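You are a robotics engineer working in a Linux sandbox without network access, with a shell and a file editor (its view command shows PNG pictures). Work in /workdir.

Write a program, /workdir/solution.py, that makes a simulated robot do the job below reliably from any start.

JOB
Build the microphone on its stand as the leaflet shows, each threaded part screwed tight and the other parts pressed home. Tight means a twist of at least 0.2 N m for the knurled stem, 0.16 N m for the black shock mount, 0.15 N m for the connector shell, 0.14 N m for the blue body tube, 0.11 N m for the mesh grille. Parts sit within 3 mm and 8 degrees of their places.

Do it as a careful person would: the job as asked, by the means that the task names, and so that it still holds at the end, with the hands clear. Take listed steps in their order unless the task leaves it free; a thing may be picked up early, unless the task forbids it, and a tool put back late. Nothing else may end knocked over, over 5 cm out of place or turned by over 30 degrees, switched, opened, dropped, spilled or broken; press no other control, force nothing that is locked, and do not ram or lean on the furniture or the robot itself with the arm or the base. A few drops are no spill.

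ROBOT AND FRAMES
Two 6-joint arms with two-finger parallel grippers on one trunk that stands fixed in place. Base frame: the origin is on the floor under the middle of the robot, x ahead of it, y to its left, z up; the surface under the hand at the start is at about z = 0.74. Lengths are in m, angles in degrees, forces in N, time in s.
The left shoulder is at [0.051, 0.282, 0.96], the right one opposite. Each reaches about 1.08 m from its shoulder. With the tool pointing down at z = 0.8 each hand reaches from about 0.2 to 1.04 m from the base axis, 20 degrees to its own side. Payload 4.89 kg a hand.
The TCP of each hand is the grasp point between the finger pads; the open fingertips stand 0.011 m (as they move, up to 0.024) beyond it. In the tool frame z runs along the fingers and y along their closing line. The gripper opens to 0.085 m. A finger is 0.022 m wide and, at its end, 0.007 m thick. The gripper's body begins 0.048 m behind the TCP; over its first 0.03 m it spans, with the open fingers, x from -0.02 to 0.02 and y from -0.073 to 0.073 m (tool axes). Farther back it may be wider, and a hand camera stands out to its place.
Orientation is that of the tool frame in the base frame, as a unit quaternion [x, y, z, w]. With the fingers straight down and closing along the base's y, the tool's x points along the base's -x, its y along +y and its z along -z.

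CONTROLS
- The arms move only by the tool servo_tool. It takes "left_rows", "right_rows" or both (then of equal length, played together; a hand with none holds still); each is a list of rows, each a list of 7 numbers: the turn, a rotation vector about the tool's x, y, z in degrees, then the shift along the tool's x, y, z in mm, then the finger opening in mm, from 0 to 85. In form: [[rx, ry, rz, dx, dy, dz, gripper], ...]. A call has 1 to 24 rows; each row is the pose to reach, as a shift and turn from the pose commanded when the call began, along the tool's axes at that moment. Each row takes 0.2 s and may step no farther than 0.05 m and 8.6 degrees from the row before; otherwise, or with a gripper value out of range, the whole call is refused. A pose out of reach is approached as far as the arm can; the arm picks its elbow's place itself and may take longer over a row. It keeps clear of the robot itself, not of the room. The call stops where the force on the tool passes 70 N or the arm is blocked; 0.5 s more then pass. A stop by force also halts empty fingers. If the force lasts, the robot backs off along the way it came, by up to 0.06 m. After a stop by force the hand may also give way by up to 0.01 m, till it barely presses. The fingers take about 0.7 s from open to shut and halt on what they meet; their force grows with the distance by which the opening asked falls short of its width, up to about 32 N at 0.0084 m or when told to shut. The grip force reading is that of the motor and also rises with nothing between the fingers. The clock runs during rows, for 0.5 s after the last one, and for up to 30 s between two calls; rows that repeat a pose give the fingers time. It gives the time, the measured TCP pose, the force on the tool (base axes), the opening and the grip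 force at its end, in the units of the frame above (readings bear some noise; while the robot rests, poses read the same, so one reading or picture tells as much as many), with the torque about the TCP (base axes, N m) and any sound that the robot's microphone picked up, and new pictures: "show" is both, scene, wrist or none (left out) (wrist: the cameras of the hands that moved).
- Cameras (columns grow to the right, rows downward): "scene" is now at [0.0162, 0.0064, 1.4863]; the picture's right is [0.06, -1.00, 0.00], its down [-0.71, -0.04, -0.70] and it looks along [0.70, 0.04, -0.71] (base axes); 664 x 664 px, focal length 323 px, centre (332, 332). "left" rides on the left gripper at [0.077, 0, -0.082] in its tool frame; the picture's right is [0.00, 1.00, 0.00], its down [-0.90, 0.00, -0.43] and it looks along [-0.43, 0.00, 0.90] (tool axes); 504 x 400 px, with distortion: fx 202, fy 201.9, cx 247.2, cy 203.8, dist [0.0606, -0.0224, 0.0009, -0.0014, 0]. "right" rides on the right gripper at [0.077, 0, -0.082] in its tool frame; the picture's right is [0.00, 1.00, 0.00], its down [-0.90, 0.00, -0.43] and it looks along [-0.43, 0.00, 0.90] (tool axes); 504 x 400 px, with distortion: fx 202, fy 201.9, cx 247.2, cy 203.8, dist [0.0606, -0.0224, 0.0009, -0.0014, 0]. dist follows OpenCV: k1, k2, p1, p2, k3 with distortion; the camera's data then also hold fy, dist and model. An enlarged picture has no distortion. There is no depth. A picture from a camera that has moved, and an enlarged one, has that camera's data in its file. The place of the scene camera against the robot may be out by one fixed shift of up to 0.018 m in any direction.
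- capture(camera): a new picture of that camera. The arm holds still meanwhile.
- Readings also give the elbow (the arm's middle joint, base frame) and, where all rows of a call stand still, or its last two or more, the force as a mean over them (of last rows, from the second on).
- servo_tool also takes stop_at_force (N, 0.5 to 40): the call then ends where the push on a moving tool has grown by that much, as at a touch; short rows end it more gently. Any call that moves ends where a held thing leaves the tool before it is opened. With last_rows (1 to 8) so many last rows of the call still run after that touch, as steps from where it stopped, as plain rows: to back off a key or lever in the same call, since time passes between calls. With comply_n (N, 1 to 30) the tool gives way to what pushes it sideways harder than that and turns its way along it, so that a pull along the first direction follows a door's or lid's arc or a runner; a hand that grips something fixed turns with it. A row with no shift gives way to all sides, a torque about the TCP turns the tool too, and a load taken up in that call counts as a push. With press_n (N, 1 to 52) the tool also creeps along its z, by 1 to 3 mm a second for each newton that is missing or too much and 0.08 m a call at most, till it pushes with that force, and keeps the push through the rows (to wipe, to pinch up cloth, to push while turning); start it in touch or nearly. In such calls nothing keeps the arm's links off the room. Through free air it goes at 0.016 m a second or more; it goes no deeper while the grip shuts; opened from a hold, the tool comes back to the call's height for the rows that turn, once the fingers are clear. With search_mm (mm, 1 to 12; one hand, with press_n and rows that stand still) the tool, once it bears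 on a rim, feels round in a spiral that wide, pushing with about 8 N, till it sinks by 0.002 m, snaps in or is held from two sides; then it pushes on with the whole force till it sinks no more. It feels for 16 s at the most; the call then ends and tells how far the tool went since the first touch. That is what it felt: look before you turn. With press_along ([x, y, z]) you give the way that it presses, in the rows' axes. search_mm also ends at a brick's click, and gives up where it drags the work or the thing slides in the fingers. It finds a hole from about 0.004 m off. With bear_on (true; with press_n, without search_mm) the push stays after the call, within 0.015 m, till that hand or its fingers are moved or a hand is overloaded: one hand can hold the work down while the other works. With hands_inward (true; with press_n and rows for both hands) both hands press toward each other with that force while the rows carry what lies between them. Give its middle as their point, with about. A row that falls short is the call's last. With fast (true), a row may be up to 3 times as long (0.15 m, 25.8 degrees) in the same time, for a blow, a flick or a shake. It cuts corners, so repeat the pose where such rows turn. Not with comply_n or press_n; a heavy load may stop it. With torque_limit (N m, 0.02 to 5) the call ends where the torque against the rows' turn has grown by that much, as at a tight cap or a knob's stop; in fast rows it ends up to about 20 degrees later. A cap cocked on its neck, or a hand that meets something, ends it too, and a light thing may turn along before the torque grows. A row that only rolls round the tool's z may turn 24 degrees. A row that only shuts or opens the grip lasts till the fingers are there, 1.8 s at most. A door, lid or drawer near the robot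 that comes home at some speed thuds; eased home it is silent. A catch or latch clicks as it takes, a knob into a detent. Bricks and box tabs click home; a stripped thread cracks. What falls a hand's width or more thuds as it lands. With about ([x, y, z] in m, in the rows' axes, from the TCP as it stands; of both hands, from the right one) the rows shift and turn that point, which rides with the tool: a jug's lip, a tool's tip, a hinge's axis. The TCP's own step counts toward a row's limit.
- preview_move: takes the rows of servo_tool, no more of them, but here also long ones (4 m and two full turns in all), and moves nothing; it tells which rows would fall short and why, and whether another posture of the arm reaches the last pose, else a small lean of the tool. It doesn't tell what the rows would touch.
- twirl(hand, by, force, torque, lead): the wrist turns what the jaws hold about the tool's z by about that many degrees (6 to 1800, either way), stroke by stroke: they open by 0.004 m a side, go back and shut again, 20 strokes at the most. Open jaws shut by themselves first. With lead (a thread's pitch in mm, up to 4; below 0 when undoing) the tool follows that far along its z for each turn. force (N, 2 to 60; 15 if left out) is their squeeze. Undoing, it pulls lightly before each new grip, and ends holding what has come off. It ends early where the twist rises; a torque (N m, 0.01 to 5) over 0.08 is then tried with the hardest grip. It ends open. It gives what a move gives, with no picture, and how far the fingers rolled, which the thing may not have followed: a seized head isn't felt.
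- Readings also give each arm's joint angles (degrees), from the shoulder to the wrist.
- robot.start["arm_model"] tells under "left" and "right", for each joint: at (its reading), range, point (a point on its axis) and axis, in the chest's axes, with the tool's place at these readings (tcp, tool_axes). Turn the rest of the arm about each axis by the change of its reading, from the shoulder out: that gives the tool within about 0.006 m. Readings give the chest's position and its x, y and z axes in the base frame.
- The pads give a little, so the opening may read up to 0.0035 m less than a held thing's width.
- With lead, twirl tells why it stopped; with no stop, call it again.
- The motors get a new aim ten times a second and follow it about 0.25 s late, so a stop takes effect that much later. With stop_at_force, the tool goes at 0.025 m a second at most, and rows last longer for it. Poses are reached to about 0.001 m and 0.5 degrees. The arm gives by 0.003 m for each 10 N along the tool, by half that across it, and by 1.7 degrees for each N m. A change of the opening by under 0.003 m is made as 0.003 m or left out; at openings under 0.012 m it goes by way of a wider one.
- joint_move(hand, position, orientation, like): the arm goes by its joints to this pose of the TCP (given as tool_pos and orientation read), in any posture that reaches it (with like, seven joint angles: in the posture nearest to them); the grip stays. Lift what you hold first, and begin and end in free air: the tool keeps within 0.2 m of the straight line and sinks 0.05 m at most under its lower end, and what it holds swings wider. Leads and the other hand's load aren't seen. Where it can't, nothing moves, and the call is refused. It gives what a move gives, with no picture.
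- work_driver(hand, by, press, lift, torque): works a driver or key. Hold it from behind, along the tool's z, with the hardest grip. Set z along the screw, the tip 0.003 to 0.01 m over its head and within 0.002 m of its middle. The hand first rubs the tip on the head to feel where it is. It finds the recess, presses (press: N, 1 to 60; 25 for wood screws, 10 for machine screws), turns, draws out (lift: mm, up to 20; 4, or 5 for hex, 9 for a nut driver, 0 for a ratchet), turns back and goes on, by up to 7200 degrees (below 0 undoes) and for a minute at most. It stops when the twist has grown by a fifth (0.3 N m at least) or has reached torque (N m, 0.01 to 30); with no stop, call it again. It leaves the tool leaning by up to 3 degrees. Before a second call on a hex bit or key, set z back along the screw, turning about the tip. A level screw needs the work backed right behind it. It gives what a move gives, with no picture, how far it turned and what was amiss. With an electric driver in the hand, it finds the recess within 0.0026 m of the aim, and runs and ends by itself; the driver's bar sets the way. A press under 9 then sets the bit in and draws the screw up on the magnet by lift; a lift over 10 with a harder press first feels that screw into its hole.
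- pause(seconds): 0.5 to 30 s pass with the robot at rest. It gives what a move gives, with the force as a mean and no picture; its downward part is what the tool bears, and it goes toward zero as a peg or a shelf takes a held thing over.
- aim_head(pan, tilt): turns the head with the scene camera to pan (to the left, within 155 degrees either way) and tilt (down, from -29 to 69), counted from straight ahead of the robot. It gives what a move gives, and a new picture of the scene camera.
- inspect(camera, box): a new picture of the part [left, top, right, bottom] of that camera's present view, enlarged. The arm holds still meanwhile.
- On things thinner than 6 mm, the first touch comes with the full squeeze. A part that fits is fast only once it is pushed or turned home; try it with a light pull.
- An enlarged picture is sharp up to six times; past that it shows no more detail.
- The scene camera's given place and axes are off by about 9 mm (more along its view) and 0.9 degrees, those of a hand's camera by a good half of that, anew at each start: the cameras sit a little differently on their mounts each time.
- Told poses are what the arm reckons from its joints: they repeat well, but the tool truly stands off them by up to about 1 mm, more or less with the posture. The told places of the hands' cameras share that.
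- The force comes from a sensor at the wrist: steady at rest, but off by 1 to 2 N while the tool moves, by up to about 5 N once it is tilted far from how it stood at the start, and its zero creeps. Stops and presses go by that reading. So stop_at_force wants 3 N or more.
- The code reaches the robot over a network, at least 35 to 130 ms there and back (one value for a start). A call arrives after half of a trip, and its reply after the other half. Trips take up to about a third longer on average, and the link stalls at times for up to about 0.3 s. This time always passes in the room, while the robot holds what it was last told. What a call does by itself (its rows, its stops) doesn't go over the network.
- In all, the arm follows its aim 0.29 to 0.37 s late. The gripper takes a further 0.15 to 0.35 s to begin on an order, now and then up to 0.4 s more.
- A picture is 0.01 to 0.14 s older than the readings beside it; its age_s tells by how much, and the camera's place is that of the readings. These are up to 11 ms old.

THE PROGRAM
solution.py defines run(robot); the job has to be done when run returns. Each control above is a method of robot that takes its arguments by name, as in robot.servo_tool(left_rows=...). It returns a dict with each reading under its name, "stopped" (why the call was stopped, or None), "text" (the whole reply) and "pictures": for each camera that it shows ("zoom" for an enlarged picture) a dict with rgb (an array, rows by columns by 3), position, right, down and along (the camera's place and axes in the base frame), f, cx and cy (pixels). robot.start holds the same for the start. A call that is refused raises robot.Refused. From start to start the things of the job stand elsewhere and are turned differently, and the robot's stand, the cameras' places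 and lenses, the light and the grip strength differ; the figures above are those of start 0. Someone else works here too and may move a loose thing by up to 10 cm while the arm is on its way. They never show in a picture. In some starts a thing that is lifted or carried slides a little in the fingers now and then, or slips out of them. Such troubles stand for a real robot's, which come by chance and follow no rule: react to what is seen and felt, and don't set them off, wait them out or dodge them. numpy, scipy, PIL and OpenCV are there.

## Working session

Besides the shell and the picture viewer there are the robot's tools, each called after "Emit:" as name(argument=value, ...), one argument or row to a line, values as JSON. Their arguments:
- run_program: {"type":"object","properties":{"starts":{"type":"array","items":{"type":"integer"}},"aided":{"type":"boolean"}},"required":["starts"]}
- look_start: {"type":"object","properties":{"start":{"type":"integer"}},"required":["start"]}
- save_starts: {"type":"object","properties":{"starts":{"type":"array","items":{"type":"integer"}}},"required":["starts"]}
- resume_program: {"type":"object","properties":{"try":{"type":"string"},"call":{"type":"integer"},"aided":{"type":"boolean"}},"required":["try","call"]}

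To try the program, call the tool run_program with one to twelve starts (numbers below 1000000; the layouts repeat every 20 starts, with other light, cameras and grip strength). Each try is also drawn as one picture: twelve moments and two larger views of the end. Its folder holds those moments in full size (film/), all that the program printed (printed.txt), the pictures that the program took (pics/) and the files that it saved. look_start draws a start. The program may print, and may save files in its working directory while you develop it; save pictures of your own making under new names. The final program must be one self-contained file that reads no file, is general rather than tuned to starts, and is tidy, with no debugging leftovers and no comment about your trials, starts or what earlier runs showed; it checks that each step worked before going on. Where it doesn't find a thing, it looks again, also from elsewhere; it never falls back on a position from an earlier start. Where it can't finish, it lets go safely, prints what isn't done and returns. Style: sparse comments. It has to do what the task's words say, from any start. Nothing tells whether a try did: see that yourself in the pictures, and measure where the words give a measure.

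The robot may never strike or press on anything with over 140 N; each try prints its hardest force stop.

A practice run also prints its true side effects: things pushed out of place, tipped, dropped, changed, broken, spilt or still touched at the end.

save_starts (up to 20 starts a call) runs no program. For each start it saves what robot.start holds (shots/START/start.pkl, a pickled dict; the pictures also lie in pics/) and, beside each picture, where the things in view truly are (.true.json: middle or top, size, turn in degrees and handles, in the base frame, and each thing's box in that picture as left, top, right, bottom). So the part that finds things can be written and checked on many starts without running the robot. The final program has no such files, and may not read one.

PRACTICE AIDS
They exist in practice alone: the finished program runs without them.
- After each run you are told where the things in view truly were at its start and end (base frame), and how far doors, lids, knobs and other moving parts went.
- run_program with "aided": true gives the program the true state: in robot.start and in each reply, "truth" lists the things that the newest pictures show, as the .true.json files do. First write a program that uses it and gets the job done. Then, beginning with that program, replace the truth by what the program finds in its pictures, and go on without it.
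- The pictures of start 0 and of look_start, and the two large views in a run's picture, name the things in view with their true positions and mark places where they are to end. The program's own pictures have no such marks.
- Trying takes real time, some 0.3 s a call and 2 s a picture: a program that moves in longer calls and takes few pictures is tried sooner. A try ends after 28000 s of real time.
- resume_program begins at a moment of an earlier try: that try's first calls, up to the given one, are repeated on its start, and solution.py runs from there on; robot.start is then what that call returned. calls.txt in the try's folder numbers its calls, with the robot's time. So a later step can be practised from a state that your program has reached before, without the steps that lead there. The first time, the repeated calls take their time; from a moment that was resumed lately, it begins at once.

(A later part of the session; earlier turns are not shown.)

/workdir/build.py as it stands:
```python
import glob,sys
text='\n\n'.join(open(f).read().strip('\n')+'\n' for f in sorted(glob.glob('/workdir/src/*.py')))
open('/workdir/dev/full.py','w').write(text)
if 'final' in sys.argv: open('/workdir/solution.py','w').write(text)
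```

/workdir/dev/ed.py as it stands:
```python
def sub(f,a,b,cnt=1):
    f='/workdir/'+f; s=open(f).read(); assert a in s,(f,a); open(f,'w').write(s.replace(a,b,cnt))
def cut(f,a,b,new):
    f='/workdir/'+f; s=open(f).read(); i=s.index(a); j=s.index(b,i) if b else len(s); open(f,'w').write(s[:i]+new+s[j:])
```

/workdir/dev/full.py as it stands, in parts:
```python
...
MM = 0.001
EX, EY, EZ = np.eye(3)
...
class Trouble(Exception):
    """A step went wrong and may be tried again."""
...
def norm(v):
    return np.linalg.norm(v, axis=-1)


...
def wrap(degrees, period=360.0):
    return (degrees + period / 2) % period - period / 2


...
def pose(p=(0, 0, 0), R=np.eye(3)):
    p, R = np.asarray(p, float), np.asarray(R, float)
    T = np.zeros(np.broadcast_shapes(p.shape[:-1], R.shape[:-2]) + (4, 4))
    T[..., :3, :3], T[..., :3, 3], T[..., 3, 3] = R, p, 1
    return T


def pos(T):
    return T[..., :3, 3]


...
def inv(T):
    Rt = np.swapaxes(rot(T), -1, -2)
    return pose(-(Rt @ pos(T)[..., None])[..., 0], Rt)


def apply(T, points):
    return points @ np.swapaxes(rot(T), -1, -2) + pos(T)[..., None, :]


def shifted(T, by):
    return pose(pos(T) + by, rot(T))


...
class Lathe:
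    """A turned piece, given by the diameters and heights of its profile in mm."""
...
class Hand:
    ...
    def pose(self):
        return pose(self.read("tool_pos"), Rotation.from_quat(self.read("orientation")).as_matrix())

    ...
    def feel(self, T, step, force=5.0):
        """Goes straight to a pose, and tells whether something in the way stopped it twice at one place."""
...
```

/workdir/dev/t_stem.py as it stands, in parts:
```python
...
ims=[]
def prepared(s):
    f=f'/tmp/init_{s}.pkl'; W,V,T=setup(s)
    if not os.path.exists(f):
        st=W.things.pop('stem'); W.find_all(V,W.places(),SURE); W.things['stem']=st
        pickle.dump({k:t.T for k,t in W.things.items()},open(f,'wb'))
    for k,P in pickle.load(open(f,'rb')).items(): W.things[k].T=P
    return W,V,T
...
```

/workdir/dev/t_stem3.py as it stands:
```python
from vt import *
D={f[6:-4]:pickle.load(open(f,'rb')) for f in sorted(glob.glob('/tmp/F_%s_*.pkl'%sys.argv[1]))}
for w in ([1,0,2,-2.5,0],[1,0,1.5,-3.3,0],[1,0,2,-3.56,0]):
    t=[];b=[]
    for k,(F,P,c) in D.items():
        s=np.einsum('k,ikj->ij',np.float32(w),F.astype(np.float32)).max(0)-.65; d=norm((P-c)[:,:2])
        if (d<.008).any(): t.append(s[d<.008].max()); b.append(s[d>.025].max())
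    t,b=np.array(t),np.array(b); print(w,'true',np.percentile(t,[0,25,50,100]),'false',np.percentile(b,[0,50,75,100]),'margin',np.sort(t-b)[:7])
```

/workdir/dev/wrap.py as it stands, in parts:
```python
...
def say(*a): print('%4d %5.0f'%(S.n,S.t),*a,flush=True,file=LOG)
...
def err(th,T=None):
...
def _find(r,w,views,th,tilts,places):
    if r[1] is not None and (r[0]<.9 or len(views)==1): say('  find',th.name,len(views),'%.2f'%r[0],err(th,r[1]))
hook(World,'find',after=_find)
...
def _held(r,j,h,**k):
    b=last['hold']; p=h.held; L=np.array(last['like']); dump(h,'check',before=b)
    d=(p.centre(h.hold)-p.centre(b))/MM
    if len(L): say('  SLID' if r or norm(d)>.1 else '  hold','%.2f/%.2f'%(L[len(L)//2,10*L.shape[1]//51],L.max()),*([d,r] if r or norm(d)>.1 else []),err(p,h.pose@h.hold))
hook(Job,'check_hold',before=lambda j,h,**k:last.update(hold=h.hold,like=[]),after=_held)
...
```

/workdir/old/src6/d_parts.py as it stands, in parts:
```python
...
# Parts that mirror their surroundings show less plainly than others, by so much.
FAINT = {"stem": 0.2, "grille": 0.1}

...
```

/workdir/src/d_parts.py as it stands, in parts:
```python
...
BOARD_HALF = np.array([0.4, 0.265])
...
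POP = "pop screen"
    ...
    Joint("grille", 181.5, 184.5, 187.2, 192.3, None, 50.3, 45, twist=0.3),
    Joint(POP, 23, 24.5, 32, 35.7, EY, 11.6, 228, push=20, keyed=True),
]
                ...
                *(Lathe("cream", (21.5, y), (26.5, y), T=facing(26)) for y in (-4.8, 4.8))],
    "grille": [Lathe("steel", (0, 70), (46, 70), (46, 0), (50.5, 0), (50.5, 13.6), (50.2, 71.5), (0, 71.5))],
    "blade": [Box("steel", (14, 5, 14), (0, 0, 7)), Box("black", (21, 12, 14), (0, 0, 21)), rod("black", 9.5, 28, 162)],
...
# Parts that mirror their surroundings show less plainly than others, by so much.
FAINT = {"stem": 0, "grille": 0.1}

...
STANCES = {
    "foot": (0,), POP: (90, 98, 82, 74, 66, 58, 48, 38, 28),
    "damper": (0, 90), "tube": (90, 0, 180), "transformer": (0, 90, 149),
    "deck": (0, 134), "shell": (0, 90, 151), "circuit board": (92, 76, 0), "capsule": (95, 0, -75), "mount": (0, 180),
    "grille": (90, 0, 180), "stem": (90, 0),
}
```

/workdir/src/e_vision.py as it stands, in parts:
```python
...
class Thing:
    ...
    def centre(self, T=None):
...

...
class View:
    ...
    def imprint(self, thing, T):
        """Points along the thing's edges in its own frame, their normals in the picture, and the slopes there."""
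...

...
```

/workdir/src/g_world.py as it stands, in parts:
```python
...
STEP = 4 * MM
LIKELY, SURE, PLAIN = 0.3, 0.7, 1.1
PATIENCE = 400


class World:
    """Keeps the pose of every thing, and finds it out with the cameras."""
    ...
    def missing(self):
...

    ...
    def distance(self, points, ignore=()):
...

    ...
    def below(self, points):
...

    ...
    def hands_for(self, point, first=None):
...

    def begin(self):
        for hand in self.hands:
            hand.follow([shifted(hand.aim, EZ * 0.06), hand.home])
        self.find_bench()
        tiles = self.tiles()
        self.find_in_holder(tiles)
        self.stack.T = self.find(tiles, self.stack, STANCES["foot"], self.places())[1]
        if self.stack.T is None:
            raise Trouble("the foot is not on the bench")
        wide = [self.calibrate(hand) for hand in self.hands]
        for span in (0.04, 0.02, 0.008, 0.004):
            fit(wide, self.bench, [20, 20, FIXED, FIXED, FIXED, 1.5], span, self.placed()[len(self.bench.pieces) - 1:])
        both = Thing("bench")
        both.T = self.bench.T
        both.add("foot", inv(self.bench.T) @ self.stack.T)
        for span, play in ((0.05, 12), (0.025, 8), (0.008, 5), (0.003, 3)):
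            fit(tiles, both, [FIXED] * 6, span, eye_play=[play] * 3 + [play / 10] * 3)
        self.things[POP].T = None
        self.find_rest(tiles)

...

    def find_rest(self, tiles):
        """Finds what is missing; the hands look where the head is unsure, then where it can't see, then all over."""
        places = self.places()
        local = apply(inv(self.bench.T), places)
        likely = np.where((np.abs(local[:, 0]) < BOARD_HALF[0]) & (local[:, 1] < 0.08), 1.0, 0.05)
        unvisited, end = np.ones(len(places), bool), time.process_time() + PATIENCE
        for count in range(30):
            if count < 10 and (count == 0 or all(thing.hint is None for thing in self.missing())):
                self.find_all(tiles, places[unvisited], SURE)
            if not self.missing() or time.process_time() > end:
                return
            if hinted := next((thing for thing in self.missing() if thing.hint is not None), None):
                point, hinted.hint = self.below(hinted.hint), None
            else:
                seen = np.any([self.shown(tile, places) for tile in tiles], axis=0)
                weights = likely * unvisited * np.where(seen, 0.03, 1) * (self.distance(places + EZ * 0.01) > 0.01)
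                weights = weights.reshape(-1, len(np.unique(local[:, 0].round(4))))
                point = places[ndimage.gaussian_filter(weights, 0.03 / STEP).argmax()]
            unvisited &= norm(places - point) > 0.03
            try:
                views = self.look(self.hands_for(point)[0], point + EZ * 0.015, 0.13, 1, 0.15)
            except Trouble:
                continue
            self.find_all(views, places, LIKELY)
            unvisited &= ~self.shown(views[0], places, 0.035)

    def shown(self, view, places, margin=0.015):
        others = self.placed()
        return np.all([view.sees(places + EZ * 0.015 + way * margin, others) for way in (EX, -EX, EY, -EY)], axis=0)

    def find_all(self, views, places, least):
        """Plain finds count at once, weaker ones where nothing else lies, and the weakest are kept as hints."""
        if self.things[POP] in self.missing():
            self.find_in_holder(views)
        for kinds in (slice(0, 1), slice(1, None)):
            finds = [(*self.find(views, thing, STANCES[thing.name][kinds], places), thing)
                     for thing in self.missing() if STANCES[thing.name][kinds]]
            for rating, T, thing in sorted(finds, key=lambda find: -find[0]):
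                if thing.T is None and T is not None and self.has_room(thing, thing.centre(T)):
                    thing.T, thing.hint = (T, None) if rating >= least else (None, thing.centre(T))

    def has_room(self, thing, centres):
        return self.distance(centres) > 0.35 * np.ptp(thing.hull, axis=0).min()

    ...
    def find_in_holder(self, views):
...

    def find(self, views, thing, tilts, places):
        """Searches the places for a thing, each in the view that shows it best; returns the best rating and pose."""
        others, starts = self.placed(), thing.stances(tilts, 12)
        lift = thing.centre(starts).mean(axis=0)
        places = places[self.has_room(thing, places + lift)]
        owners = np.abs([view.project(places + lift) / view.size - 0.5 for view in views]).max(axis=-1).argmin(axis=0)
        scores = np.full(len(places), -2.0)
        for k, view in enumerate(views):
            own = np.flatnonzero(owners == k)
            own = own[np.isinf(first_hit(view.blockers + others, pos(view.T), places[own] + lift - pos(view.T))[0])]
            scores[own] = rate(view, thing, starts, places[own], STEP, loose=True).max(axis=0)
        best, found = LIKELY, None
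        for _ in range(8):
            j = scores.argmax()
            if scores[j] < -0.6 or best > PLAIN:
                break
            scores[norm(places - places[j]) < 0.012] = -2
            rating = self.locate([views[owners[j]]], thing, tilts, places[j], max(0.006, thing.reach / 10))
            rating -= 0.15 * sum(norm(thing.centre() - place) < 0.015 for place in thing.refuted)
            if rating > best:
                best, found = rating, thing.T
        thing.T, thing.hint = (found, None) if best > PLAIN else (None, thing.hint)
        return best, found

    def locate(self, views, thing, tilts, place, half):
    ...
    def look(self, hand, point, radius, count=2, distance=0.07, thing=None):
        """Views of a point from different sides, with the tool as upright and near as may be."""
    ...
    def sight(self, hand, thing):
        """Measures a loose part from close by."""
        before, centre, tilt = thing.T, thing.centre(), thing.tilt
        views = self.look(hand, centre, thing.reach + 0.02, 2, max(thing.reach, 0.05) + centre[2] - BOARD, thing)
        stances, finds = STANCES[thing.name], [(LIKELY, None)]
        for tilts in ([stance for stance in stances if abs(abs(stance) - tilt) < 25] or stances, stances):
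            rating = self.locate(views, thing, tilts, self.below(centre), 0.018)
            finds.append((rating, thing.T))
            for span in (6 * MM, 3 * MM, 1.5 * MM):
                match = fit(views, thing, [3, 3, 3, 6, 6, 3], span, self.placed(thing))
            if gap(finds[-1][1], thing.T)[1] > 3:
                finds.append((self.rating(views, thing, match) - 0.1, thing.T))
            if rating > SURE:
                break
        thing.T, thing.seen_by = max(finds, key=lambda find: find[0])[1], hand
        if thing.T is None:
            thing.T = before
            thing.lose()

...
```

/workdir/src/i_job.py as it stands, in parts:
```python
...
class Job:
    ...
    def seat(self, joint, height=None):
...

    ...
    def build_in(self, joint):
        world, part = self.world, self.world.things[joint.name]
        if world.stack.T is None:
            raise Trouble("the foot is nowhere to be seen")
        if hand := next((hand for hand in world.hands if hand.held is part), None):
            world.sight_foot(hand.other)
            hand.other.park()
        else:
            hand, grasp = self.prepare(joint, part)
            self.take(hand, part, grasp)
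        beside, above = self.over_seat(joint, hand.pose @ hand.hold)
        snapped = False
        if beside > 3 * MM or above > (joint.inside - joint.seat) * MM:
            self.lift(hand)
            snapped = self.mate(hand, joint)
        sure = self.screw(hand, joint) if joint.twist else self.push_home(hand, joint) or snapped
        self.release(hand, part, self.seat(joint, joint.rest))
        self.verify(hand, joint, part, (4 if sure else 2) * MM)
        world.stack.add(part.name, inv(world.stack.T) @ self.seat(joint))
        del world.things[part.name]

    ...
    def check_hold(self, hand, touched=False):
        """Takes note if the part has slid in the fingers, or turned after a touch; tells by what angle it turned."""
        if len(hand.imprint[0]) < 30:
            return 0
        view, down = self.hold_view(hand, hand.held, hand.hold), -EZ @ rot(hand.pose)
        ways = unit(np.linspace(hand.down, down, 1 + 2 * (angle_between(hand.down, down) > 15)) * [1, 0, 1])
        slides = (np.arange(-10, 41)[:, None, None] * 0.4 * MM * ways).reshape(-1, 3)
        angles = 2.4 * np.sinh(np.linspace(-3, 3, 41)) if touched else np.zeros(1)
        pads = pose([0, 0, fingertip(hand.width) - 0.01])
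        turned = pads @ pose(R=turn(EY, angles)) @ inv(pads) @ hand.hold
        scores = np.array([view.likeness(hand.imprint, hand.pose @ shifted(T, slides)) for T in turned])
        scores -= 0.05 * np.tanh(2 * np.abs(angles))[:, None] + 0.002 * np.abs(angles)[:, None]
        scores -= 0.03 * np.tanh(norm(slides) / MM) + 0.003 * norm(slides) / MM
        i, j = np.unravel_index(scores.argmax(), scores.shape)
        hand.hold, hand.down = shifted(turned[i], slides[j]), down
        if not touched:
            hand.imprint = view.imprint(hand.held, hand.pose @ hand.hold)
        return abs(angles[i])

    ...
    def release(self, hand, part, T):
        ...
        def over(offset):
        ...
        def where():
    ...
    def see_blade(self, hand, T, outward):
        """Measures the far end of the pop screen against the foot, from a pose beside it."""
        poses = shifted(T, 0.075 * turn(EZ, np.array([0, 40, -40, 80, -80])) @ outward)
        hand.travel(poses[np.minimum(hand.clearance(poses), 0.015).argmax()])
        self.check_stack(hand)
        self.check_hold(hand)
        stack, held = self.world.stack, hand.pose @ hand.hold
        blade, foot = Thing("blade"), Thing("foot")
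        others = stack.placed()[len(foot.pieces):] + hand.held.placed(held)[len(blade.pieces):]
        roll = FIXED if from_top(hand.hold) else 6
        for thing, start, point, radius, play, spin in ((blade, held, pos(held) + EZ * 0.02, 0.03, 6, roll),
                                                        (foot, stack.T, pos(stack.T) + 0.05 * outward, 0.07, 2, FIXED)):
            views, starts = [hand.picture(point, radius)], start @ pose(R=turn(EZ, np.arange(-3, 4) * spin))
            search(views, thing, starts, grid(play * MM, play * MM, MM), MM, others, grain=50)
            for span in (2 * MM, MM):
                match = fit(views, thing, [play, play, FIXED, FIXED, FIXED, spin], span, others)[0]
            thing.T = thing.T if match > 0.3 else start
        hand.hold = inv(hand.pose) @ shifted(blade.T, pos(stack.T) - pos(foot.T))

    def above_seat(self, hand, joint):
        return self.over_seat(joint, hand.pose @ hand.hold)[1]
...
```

View /tmp/m1.png

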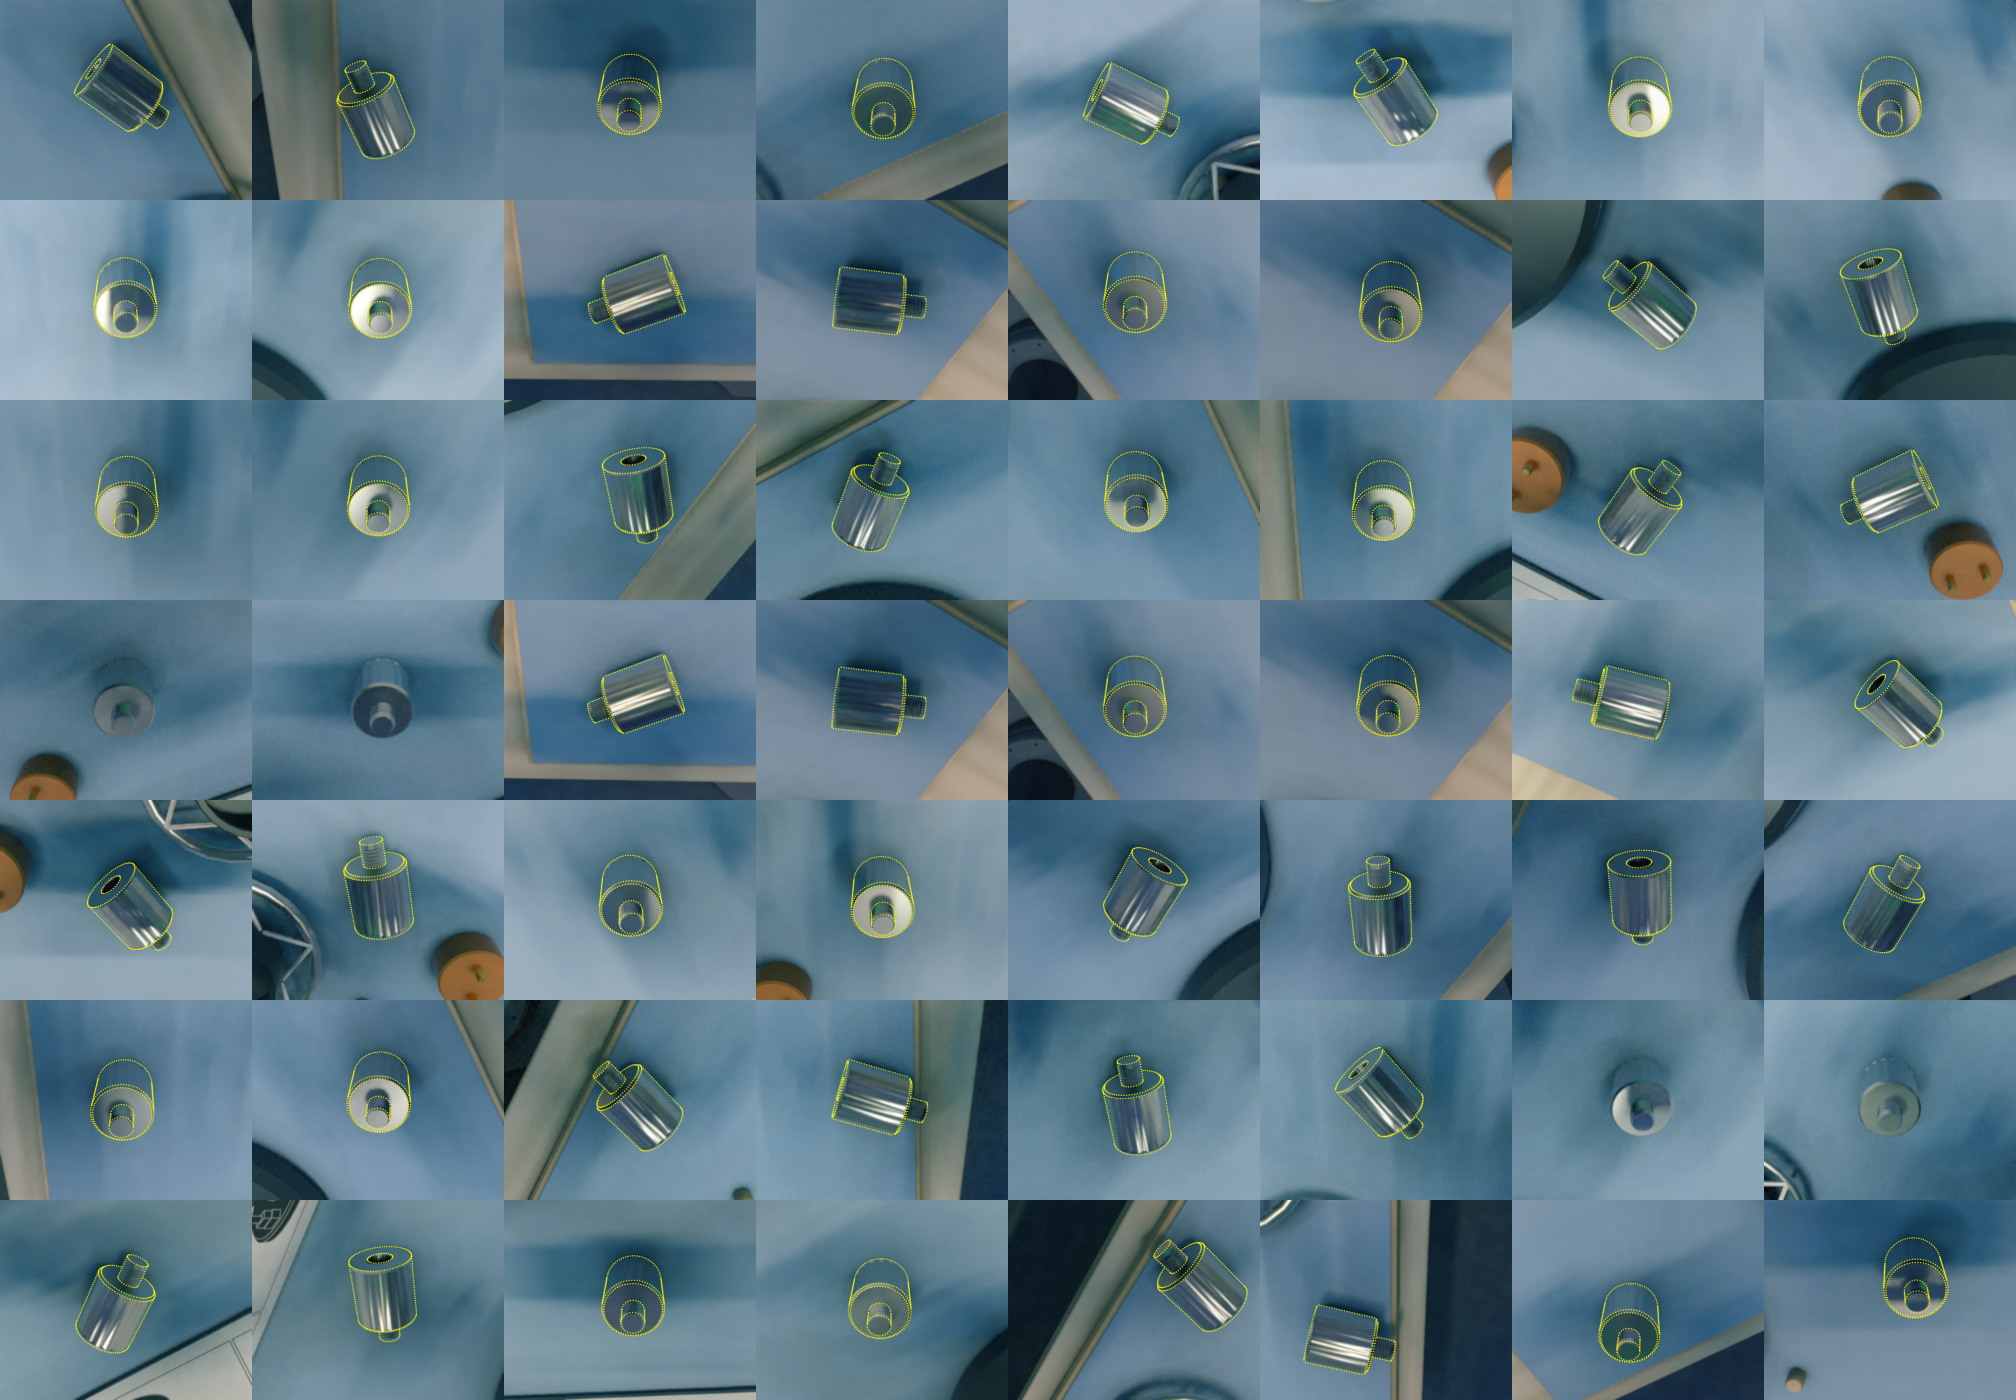

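```bash
cd /workdir/dev; python - <<'EOF'
from ed import *
sub('src/d_parts.py','''FAINT = {"stem": 0, "grille": 0.1}''','''FAINT = {"stem": 0.2, "grille": 0.1}''')
sub('src/g_world.py','LIKELY, SURE, PLAIN = 0.3, 0.7, 1.1','POSSIBLE, LIKELY, SURE, PLAIN = 0.1, 0.3, 0.7, 1.1')
sub('src/g_world.py','stances, finds = STANCES[thing.name], [(LIKELY, None)]','stances, finds = STANCES[thing.name], [(POSSIBLE, None)]')
EOF
cd ..; python build.py; cd dev; sed -i 's/^for w in (.*):$/for w in ([1,1.5,0,-2.5,-.8],[1,0,1.5,-3.3,0],[1,1.5,1,-2.5,-.8],[1,.7,.7,-2.9,-.4],[1,1.5,0,-1.5,-.8],[1,1.5,0,-1.5,-1.2],[2,1.5,0,-2.5,-.8]):/' t_stem3.py; sleep 100; ls /tmp/F_grille* | wc -l; python t_stem3.py grille; export OMP_NUM_THREADS=1; python t_sight2.py grille
```

```text
22
[1, 1.5, 0, -2.5, -0.8] true [-0.54  -0.107 -0.009  0.354] false [-0.375 -0.101 -0.052  0.036] margin [-0.576 -0.216 -0.164 -0.113 -0.056  0.013  0.044]
[1, 0, 1.5, -3.3, 0] true [-0.107  0.23   0.362  0.894] false [-0.21   0.009  0.072  0.192] margin [-0.062  0.026  0.114  0.143  0.192  0.22   0.242]
[1, 1.5, 1, -2.5, -0.8] true [-0.279  0.179  0.368  0.855] false [-0.189  0.064  0.131  0.303] margin [-0.41  -0.02   0.01   0.067  0.093  0.111  0.114]
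[1, 0.7, 0.7, -2.9, -0.4] true [-0.329  0.041  0.139  0.562] false [-0.28  -0.158 -0.149  0.033] margin [-0.068 -0.049  0.099  0.131  0.136  0.142  0.143]
[1, 1.5, 0, -1.5, -0.8] true [-0.505 -0.156 -0.018  0.322] false [-0.421 -0.107 -0.061  0.084] margin [-0.589 -0.183 -0.155 -0.086 -0.029 -0.013  0.027]
[1, 1.5, 0, -1.5, -1.2] true [-0.451 -0.141  0.024  0.359] false [-0.31  -0.099 -0.007  0.156] margin [-0.607 -0.213 -0.163 -0.046 -0.037  0.012  0.025]
[2, 1.5, 0, -2.5, -0.8] true [-0.27   0.254  0.431  0.902] false [-0.287 -0.002  0.102  0.251] margin [-0.421  0.024  0.11   0.23   0.238  0.239  0.247]
050_start18 993 was [0.88 0.9 ] 90 now [0.88] tilt 90
050_start18 1028 was [0.78 0.79] 0 now [0.78] tilt 0
050_start5 73 was [0.83 0.85] 90 now [0.83] tilt 90
050_start5 1206 was [0.87 0.93] 0 now [0.87] tilt 0
057_start3 911 was [0.69 0.72] 90 now [0.69 0.69] tilt 90
057_start3 945 was [0.65 0.68] 0 now [0.65 0.65] tilt 0
058_start6 915 was [1.22 0.87] 90 now [0.88] tilt 90
058_start6 950 was [0.87 0.84] 0 now [0.84] tilt 0
058_start7 967 was [1.12 0.71] 90 now [0.71] tilt 90
058_start7 1001 was [0.67 0.67] 0 now [0.67 0.67] tilt 0
058_start8 974 was [1.21 0.83] 90 now [0.83] tilt 90
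058_start8 1001 was [0.83 0.72] 90 now [0.72] tilt 90
058_start8 1035 was [0.67 0.67] 0 now [0.67 0.67] tilt 0
058_start9 976 was [1.16 0.98] 90 now [0.98] tilt 90
058_start9 1010 was [0.98 0.81] 0 now [0.81] tilt 0
```

View /tmp/m1.png

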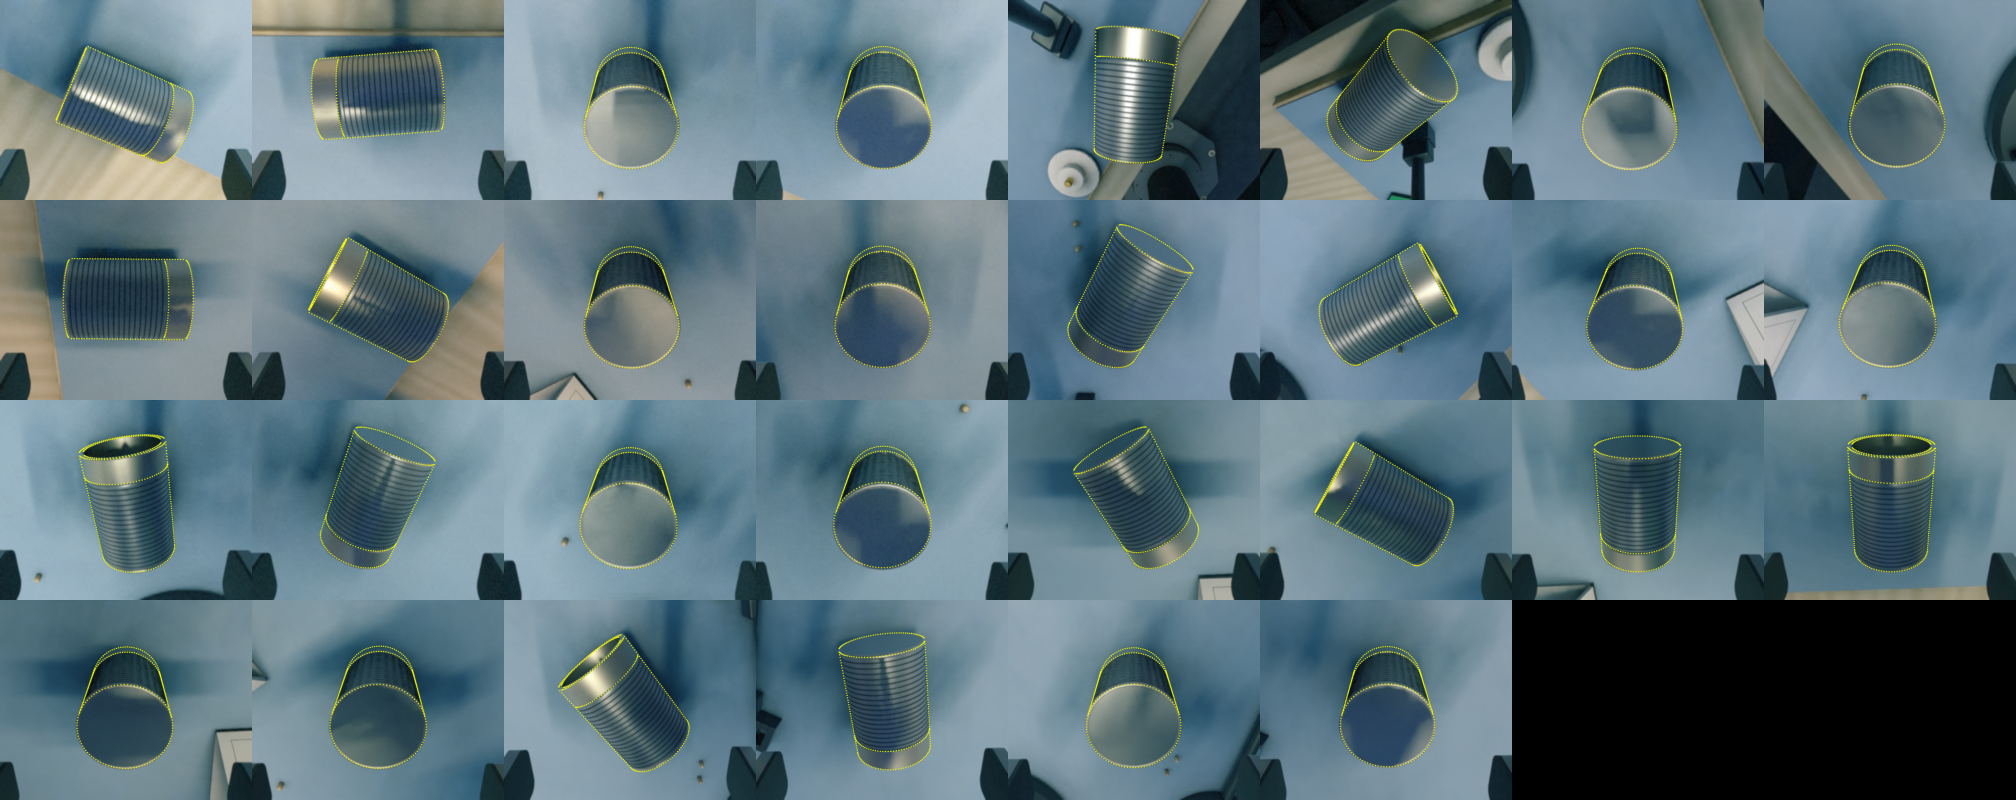

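```bash
cd /workdir/dev; python - <<'EOF'
from ed import *
sub('src/d_parts.py','''"grille": [Lathe("steel", (0, 70),''','''"grille": [Lathe("glittering", (0, 70),''')
EOF
cd ..; python build.py; cd dev; export OMP_NUM_THREADS=1; (timeout 560 python t_init.py 041_start0 041_start18 041_start5 041_start7 043_start25 043_start45 050_start3 057_start1 057_start2 057_start4 058_start6 058_start8 058_start9 > /tmp/i1.txt 2>&1 &) ; timeout 560 python t_init.py 100 102 107 201 203 204 205 206 208 209 211 214 217 > /tmp/i2.txt 2>&1; sleep 20; cat /tmp/i1.txt /tmp/i2.txt;  python t_sight2.py grille
```

```text
041_start0 pop | deck -/0.85 c-9.0 MISS 23s
041_start18 pop | moun 0.94#0/0.18 c0.4 | gril -/0.53 c-9.0 MISS 22s
041_start5 pop | circ -/0.17 c-9.0 MISS | moun 1.01#2/0.24 c0.5 29s
041_start7 pop | moun 0.99#0/-0.21 c0.5 20s
043_start25 pop | circ -/-0.05 c-9.0 MISS | moun 1.07#2/0.29 c0.6 30s
043_start45 pop | circ -/0.07 c-9.0 MISS | moun 1.07#2/0.27 c0.5 | gril 1.00#4/0.46 c0.2 | stem 1.10#0/0.48 c0.7 32s
050_start3 pop | circ 0.63#6/0.43 c0.3 | gril 1.04#0/0.50 c0.1 30s
057_start1 pop | tube 0.80#2/0.44 c-9.0 | moun 1.08#0/0.33 c0.5 | gril -/0.69 c-0.1 MISS 24s
057_start2 pop | circ 0.68#0/0.15 c0.3 | caps -/0.12 c-9.0 MISS | gril 0.74#0/0.28 c-0.1 36s
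057_start4 pop | gril 0.80#7/0.40 c0.3 19s
058_start6 pop 20s
058_start8 pop | moun 0.94#1/-0.29 c0.3 | stem 0.99#1/0.52 c0.6 21s
100 pop | deck -/0.76 c-9.0 MISS | moun 1.06#4/0.06 c0.5 23s
102 pop | circ 0.78#0/0.00 c0.2 | caps -/-0.04 c-9.0 MISS 28s
107 pop | circ 1.00#0/0.36 c0.2 | moun 0.92#1/-0.15 c0.5 | gril 0.99#0/0.37 c0.4 | stem 1.06#4/0.30 c0.6 23s
201 pop | tube -/-0.01 c-9.0 MISS | gril 0.69#2/0.58 c-0.1 BADHINT 23s
203 pop | circ 0.57#2/0.09 c0.4 | gril 1.08#2/0.29 c-0.1 29s
204 pop | moun 0.96#0/0.35 c0.6 | gril 0.61#0/0.25 c0.1 HINT | stem 1.06#2/0.62 c0.6 21s
205 pop | circ -/0.09 c-9.0 MISS 31s
206 pop 21s
208 pop | moun 0.93#4/0.02 c0.4 | stem 1.03#0/0.58 c0.5 22s
209 pop 20s
211 pop | moun 1.00#6/-0.08 c0.5 | stem 0.96#1/0.40 c0.6 23s
214 pop | moun 0.96#1/-0.04 c0.5 20s
217 pop | moun 0.67#0/-0.33 c0.1 HINT | gril 1.04#0/0.45 c0.3 21s
050_start18 993 was [0.88 0.9 ] 90 now [1.09] tilt 90
050_start18 1028 was [0.78 0.79] 0 now [0.78] tilt 0
050_start5 73 was [0.83 0.85] 90 now [1.1] tilt 90
050_start5 1206 was [0.87 0.93] 0 now [0.84] tilt 0
057_start3 911 was [0.69 0.72] 90 now [1.07] tilt 90
057_start3 945 was [0.65 0.68] 0 now [0.7] tilt 0
058_start6 915 was [1.22 0.87] 90 now [1.24] tilt 90
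058_start6 950 was [0.87 0.84] 0 now [0.82] tilt 0
058_start7 967 was [1.12 0.71] 90 now [1.] tilt 90
058_start7 1001 was [0.67 0.67] 0 now [0.58 0.58] tilt 0
058_start8 974 was [1.21 0.83] 90 now [1.29] tilt 90
058_start8 1001 was [0.83 0.72] 90 now [1.24] tilt 90
058_start8 1035 was [0.67 0.67] 0 now [0.86] tilt 0
058_start9 976 was [1.16 0.98] 90 now [1.38] tilt 90
058_start9 1010 was [0.98 0.81] 0 now [0.97] tilt 0
```

```bash
cd /workdir/runs; grep -h "find .* 1 " 04[1-9]*/log.txt 05*/log.txt | awk '{$1="";$2="";print}' | sed 's/  */ /g' | sort | uniq | cut -c1-110 | head -90
```

```text
 find capsule 1 1.12 err [0.56 0.32 0.37] tilt 95/95 yaw -0.3
 find circuit board 1 0.35 err [163.45 17.99 771.5 ] tilt 0/92 yaw 60.8
 find circuit board 1 0.41 err [124.58 -53.16 771.5 ] tilt 0/92 yaw 0.3
 find circuit board 1 0.50 err [136.76 -10.42 771.5 ] tilt 0/92 yaw 65.7
 find circuit board 1 0.52 err [ 81.4 -52.06 771.5 ] tilt 0/92 yaw 72.9
 find circuit board 1 0.58 err [132.23 -39.13 771.5 ] tilt 0/92 yaw -4.2
 find circuit board 1 0.65 err [157.95 21.85 771.5 ] tilt 0/92 yaw 64.8
 find circuit board 1 1.09 err [ 1.53 -0.71 -0.01] tilt 92/92 yaw 0.6
 find circuit board 1 1.50 err [ 0.48 0.55 -0.01] tilt 92/92 yaw 0.8
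 find circuit board 1 1.63 err [ 0.48 -0.55 -0.01] tilt 92/92 yaw 0.9
 find circuit board 1 1.64 err [ 0.35 -0.54 -0.01] tilt 92/92 yaw 1.2
 find circuit board 1 1.65 err [ 0.13 -0.42 -0.01] tilt 92/92 yaw 0.8
 find circuit board 1 1.65 err [ 0.29 -0.53 -0.01] tilt 92/92 yaw 0.9
 find deck 1 0.92 err [105.57 290.88 -1.86] tilt 134/0
 find deck 1 0.93 err [134.55 804.26 -13.86] tilt 134/0
 find deck 1 0.96 err [-232.63 238.08 -13.86] tilt 134/0
 find deck 1 1.55 err [ 0.21 -0.09 -0.5 ] tilt 0/0
 find deck 1 1.79 err [ 1.11 1.33 -0.5 ] tilt 0/0
 find deck 1 1.99 err [ 0.11 -0.13 -0.5 ] tilt 0/0
 find grille 1 0.83 err [-0. 0.01 0.25] tilt 90/91
 find grille 1 0.92 err [-0.17 0.13 0.25] tilt 90/90
 find grille 1 0.92 err [0.31 0.37 0.25] tilt 90/91
 find grille 1 0.95 err [764.94 343.12 740.25] tilt 90/90
 find grille 1 0.97 err [ 0.05 -0.08 0.25] tilt 90/90
 find grille 1 1.03 err [1.74 0.1 0.25] tilt 90/91
 find grille 1 1.10 err [ 1.34 -0.07 0.25] tilt 90/91
 find grille 1 1.10 err [0.42 0.15 0.25] tilt 90/91
 find grille 1 1.14 err [-0.06 1.39 0.25] tilt 90/90
 find grille 1 1.15 err [-0.32 0.57 0.25] tilt 90/91
 find grille 1 1.26 err [ 1.59 -0.67 0.25] tilt 90/91
 find grille 1 1.29 err [0.17 0.39 0.25] tilt 90/91
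 find pop screen 1 0.31 err [26.18 -7.02 55.15] tilt 38/90 yaw 35.5
 find pop screen 1 0.38 err [263.9 -73.84 -45. ] tilt 90/67 yaw 89.9
 find pop screen 1 0.40 err [ 0.16 10.91 -45. ] tilt 90/67 yaw 5.9
 find pop screen 1 0.40 err [-2.16 -0.39 23.76] tilt 58/90 yaw -87.5
 find pop screen 1 0.41 err [-18.57 -10.28 40.75] tilt 48/90 yaw 75.0
 find pop screen 1 0.41 err [249.11 210.79 797.67] tilt 66/90 yaw -60.1
 find pop screen 1 0.42 err [136.55 532.64 781.55] tilt 74/90 yaw -52.9
 find pop screen 1 0.44 err [239.68 102.19 751. ] tilt 90/90 yaw 66.4
 find pop screen 1 0.46 err [269.72 225.43 766.23] tilt 82/90 yaw 65.6
 find pop screen 1 0.61 err [ 0.22 11.2 -45. ] tilt 90/67 yaw 6.1
 find stem 1 0.34 err [ 384.41 -477.99 6. ] tilt 0/90
 find stem 1 0.65 err [ -12.06 -707.03 0. ] tilt 90/90
 find stem 1 0.72 err [ 0.25 -0.03 -0. ] tilt 90/90
 find stem 1 0.76 err [-0.29 -0.6 -0. ] tilt 90/90
 find stem 1 0.91 err [ 26.61 -375.41 -36. ] tilt 90/0
 find stem 1 0.96 err [ 61. -388.21 -36. ] tilt 90/0
 find stem 1 0.97 err [ 0.69 0.1 -0. ] tilt 90/90
 find stem 1 0.97 err [ 32.65 -397.18 -42. ] tilt 0/0
 find stem 1 1.01 err [ 82.27 -381.49 -36. ] tilt 90/0
 find stem 1 1.01 err [-15.61 -21.06 0. ] tilt 90/90
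```

```bash
cd /workdir/runs; grep -l "find pop screen 1" */log.txt; ls 058_start8/pics | tail -70 | tr '\n' ' '; ls 058_start8/film; cat ../dev/mont.py
```

```text
055_start18/log.txt
056_start18/log.txt
058_start8/log.txt
806_right.json 806_right.png 811_right.json 811_right.png 816_right.json 816_right.png 823_zoom.json 823_zoom.png 827_zoom.json 827_zoom.png 831_zoom.json 831_zoom.png 835_zoom.json 835_zoom.png 843_zoom.json 843_zoom.png 847_zoom.json 847_zoom.png 857_zoom.json 857_zoom.png 861_zoom.json 861_zoom.png 864_zoom.json 864_zoom.png 869_zoom.json 869_zoom.png 877_zoom.json 877_zoom.png 881_zoom.json 881_zoom.png 883_zoom.json 883_zoom.png 893_zoom.json 893_zoom.png 902_zoom.json 902_zoom.png 906_zoom.json 906_zoom.png 909_zoom.json 909_zoom.png 914_zoom.json 914_zoom.png 925_zoom.json 925_zoom.png 929_zoom.json 929_zoom.png 939_zoom.json 939_zoom.png 943_zoom.json 943_zoom.png 951_zoom.json 951_zoom.png 956_zoom.json 956_zoom.png 966_zoom.json 966_zoom.png 970_zoom.json 970_zoom.png 973_zoom.json 973_zoom.png 977_zoom.json 977_zoom.png 981_zoom.json 981_zoom.png 985_zoom.json 985_zoom.png 993_zoom.json 993_zoom.png 998_zoom.json 998_zoom.png 00_0s.png
01_45s.png
02_184s.png
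03_339s.png
04_530s.png
05_1006s.png
06_1244s.png
07_1703s.png
08_2096s.png
09_2581s.png
10_3244s.png
11_3482s.png
import sys,glob
from PIL import Image, ImageDraw
def mont(files,cols,out,size=None,gamma=1.0):
    ims=[Image.open(f).convert('RGB') for f in files]
    w,h=size or (max(i.width for i in ims),max(i.height for i in ims))
    rows=(len(ims)+cols-1)//cols
    W=Image.new('RGB',(cols*w,rows*h))
    for k,(im,f) in enumerate(zip(ims,files)):
        if size:
            s=min(w/im.width,h/im.height); im=im.resize((int(im.width*s),int(im.height*s)),Image.LANCZOS)
        if gamma!=1: im=im.point([int(255*(i/255)**gamma) for i in range(256)]*3)
        ImageDraw.Draw(im).text((2,2),f.split('/')[-1],fill=(255,255,0))
        W.paste(im,((k%cols)*w,(k//cols)*h))
    W.save(out)
if __name__=='__main__':
    import argparse
    a=argparse.ArgumentParser(); a.add_argument('files',nargs='+'); a.add_argument('-c',type=int,default=3); a.add_argument('-o',default='/tmp/m.png'); a.add_argument('-s',type=int,nargs=2); a.add_argument('-g',type=float,default=1.0)
    a=a.parse_args(); mont(a.files,a.c,a.o,a.s,a.g)
```

View /workdir/runs/058_start8/film.png

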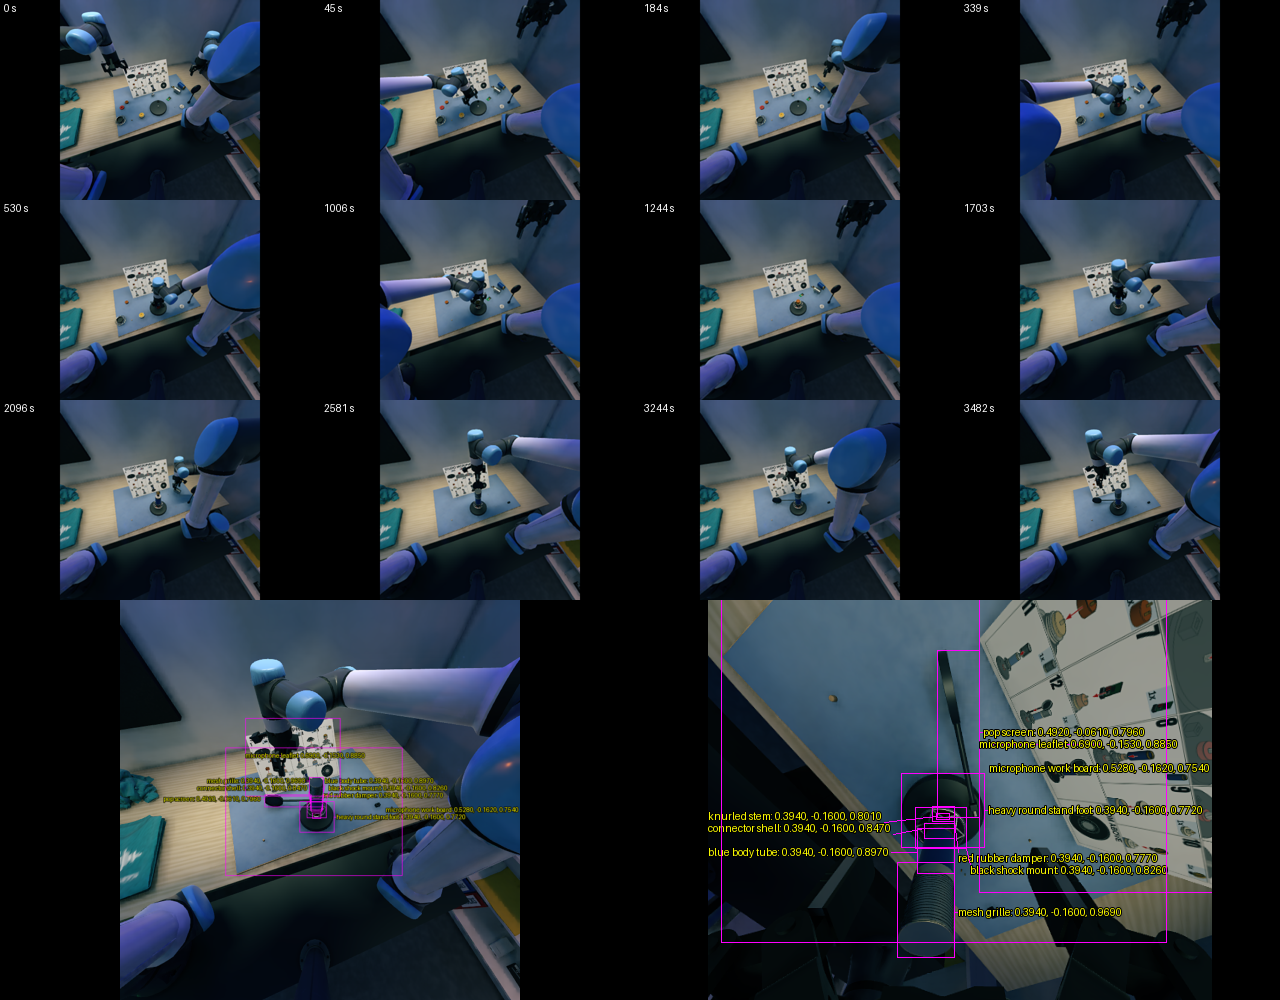

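```bash
cd /workdir/dev; python - <<'EOF'
from ed import *
sub('src/d_parts.py','''FAINT = {"stem": 0.2, "grille": 0.1}''','''FAINT = {"stem": 0.2}''')
sub('src/d_parts.py','23, 24.5, 32, 35.7,','23, 24.5, 32, 36.4,')
cut('src/g_world.py','    def find_rest(self, tiles):','    def shown(','''    def find_rest(self, tiles):
        """Finds what is missing; the hands look where the head is unsure, then where it can't see, then all over.

        The longer they look in vain, the weaker a find may be."""
        places = self.places()
        local = apply(inv(self.bench.T), places)
        likely = np.where((np.abs(local[:, 0]) < BOARD_HALF[0]) & (local[:, 1] < 0.08), 1.0, 0.05)
        unvisited, end, finds = np.ones(len(places), bool), time.process_time() + PATIENCE, []
        for count in range(30):
            if count < 10 and (count == 0 or all(thing.hint is None for thing in self.missing())):
                self.note_hints(self.find_all(tiles, places[unvisited]))
            if not self.missing() or time.process_time() > end:
                break
            if hinted := next((thing for thing in self.missing() if thing.hint is not None), None):
                point, hinted.hint = self.below(hinted.hint), None
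            else:
                seen = np.any([self.shown(tile, places) for tile in tiles], axis=0)
                weights = likely * unvisited * np.where(seen, 0.03, 1) * (self.distance(places + EZ * 0.01) > 0.01)
                weights = weights.reshape(-1, len(np.unique(local[:, 0].round(4))))
                point = places[ndimage.gaussian_filter(weights, 0.03 / STEP).argmax()]
            unvisited &= norm(places - point) > 0.03
            try:
                views = self.look(self.hands_for(point)[0], point + EZ * 0.015, 0.13, 1, 0.15)
            except Trouble:
                continue
            new = self.find_all(views, places)
            self.note_hints([find for find in new if find.rating > 0.45 and norm(find.centre - point) > 0.06
                             and all(norm(find.centre - old.centre) > 0.03 for old in finds)])
            finds += new
            self.accept(finds, SURE - 0.04 * count)
            unvisited &= ~self.shown(views[0], places, 0.035)
        self.accept(finds, LIKELY)

''')
cut('src/g_world.py','    def find_all(self','    def has_room','''    def find_all(self, views, places):
        """Looks for each missing thing, first as it most likely rests; returns the finds, sure or not."""
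        if self.things[POP] in self.missing():
            self.find_in_holder(views)
        finds = []
        for kinds in (slice(0, 1), slice(1, None)):
            for thing in self.missing():
                finds += self.find(views, thing, STANCES[thing.name][kinds], places)
            self.accept(finds, SURE)
        return finds

    def accept(self, finds, least):
        for find in sorted(finds, key=lambda find: -find.rating):
            if find.rating >= least and find.thing.T is None and self.has_room(find.thing, find.centre):
                find.thing.T, find.thing.hint = find.T, None

    def note_hints(self, finds):
        for find in sorted(finds, key=lambda find: find.rating):
            if find.thing.T is None and self.has_room(find.thing, find.centre):
                find.thing.hint = find.centre

''')
sub('src/g_world.py','''        """Searches the places for a thing, each in the view that shows it best; returns the best rating and pose."""
''','''        """Searches the places for a thing, each in the view that shows it best; returns the best find, if any."""
        if not tilts:
            return []
''')
sub('src/g_world.py','''        thing.T, thing.hint = (found, None) if best > PLAIN else (None, thing.hint)
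        return best, found
''','''        thing.T, finds = None, [] if found is None else [Find(best, thing, found, thing.centre(found))]
        self.accept(finds, PLAIN)
        return finds
''')
sub('src/g_world.py','''        self.stack.T = self.find(tiles, self.stack, STANCES["foot"], self.places())[1]
''','''        self.accept(self.find(tiles, self.stack, STANCES["foot"], self.places()), LIKELY)
''')
sub('src/g_world.py','''PATIENCE = 400
''','''PATIENCE = 400

Find = namedtuple("Find", "rating thing T centre")
''')
sub('src/i_job.py','''        hand.hold = inv(hand.pose) @ shifted(blade.T, pos(stack.T) - pos(foot.T))
''','''        hand.hold = inv(hand.pose) @ shifted(blade.T, pos(stack.T) - pos(foot.T))
        hand.imprint = (apply(inv(hand.pose @ hand.hold) @ held, hand.imprint[0]), *hand.imprint[1:])
''')
sub('src/i_job.py','''        self.release(hand, part, self.seat(joint, joint.rest))
''','''        if joint.name == POP and not sure and not hand.feel(shifted(hand.aim, EZ * 0.016), 0.7 * MM):
            raise Trouble("the blade did not snap in")
        self.release(hand, part, self.seat(joint, joint.rest))
''')
sub('src/i_job.py','np.arange(-10, 41)[:, None, None]','np.arange(-10 if touched else -2, 41)[:, None, None]')
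sub('dev/wrap.py','''    if r[1] is not None and (r[0]<.9 or len(views)==1): say('  find',th.name,len(views),'%.2f'%r[0],err(th,r[1]))''','''    if r and (r[0][0]<.9 or len(views)==1): say('  find',th.name,len(views),'%.2f'%r[0][0],err(th,r[0].T),'at',r[0].centre[:2])''')
sub('dev/wrap.py','''L[len(L)//2,10*L.shape[1]//51]''','''L[len(L)//2,10 if k else 2]''')
sub('dev/t_init.py','W.find_all(V,W.places(),SURE)','W.note_hints(W.find_all(V,W.places()))')
sub('dev/t_stem.py','W.find_all(V,W.places(),SURE)','W.find_all(V,W.places())')
EOF
cd ..; python build.py; grep -n "heard" src/*.py; grep -h "heard" runs/058*/log.txt | grep -o "heard: [a-z, ]*" | sort | uniq -c
```

```text
src/f_hand.py:223:        """Pushes straight down and eases off again; tells whether something was heard to snap in."""
src/f_hand.py:227:            snapped |= self.heard("snap")
src/f_hand.py:230:    def heard(self, sound):
src/f_hand.py:231:        return any(line.startswith("heard") and sound in line for line in self.reply["text"].splitlines())
src/i_job.py:321:        """Tells whether the part was heard to snap in."""
src/i_job.py:323:        snapped = hand.heard("snap")
     18 heard: snap
```

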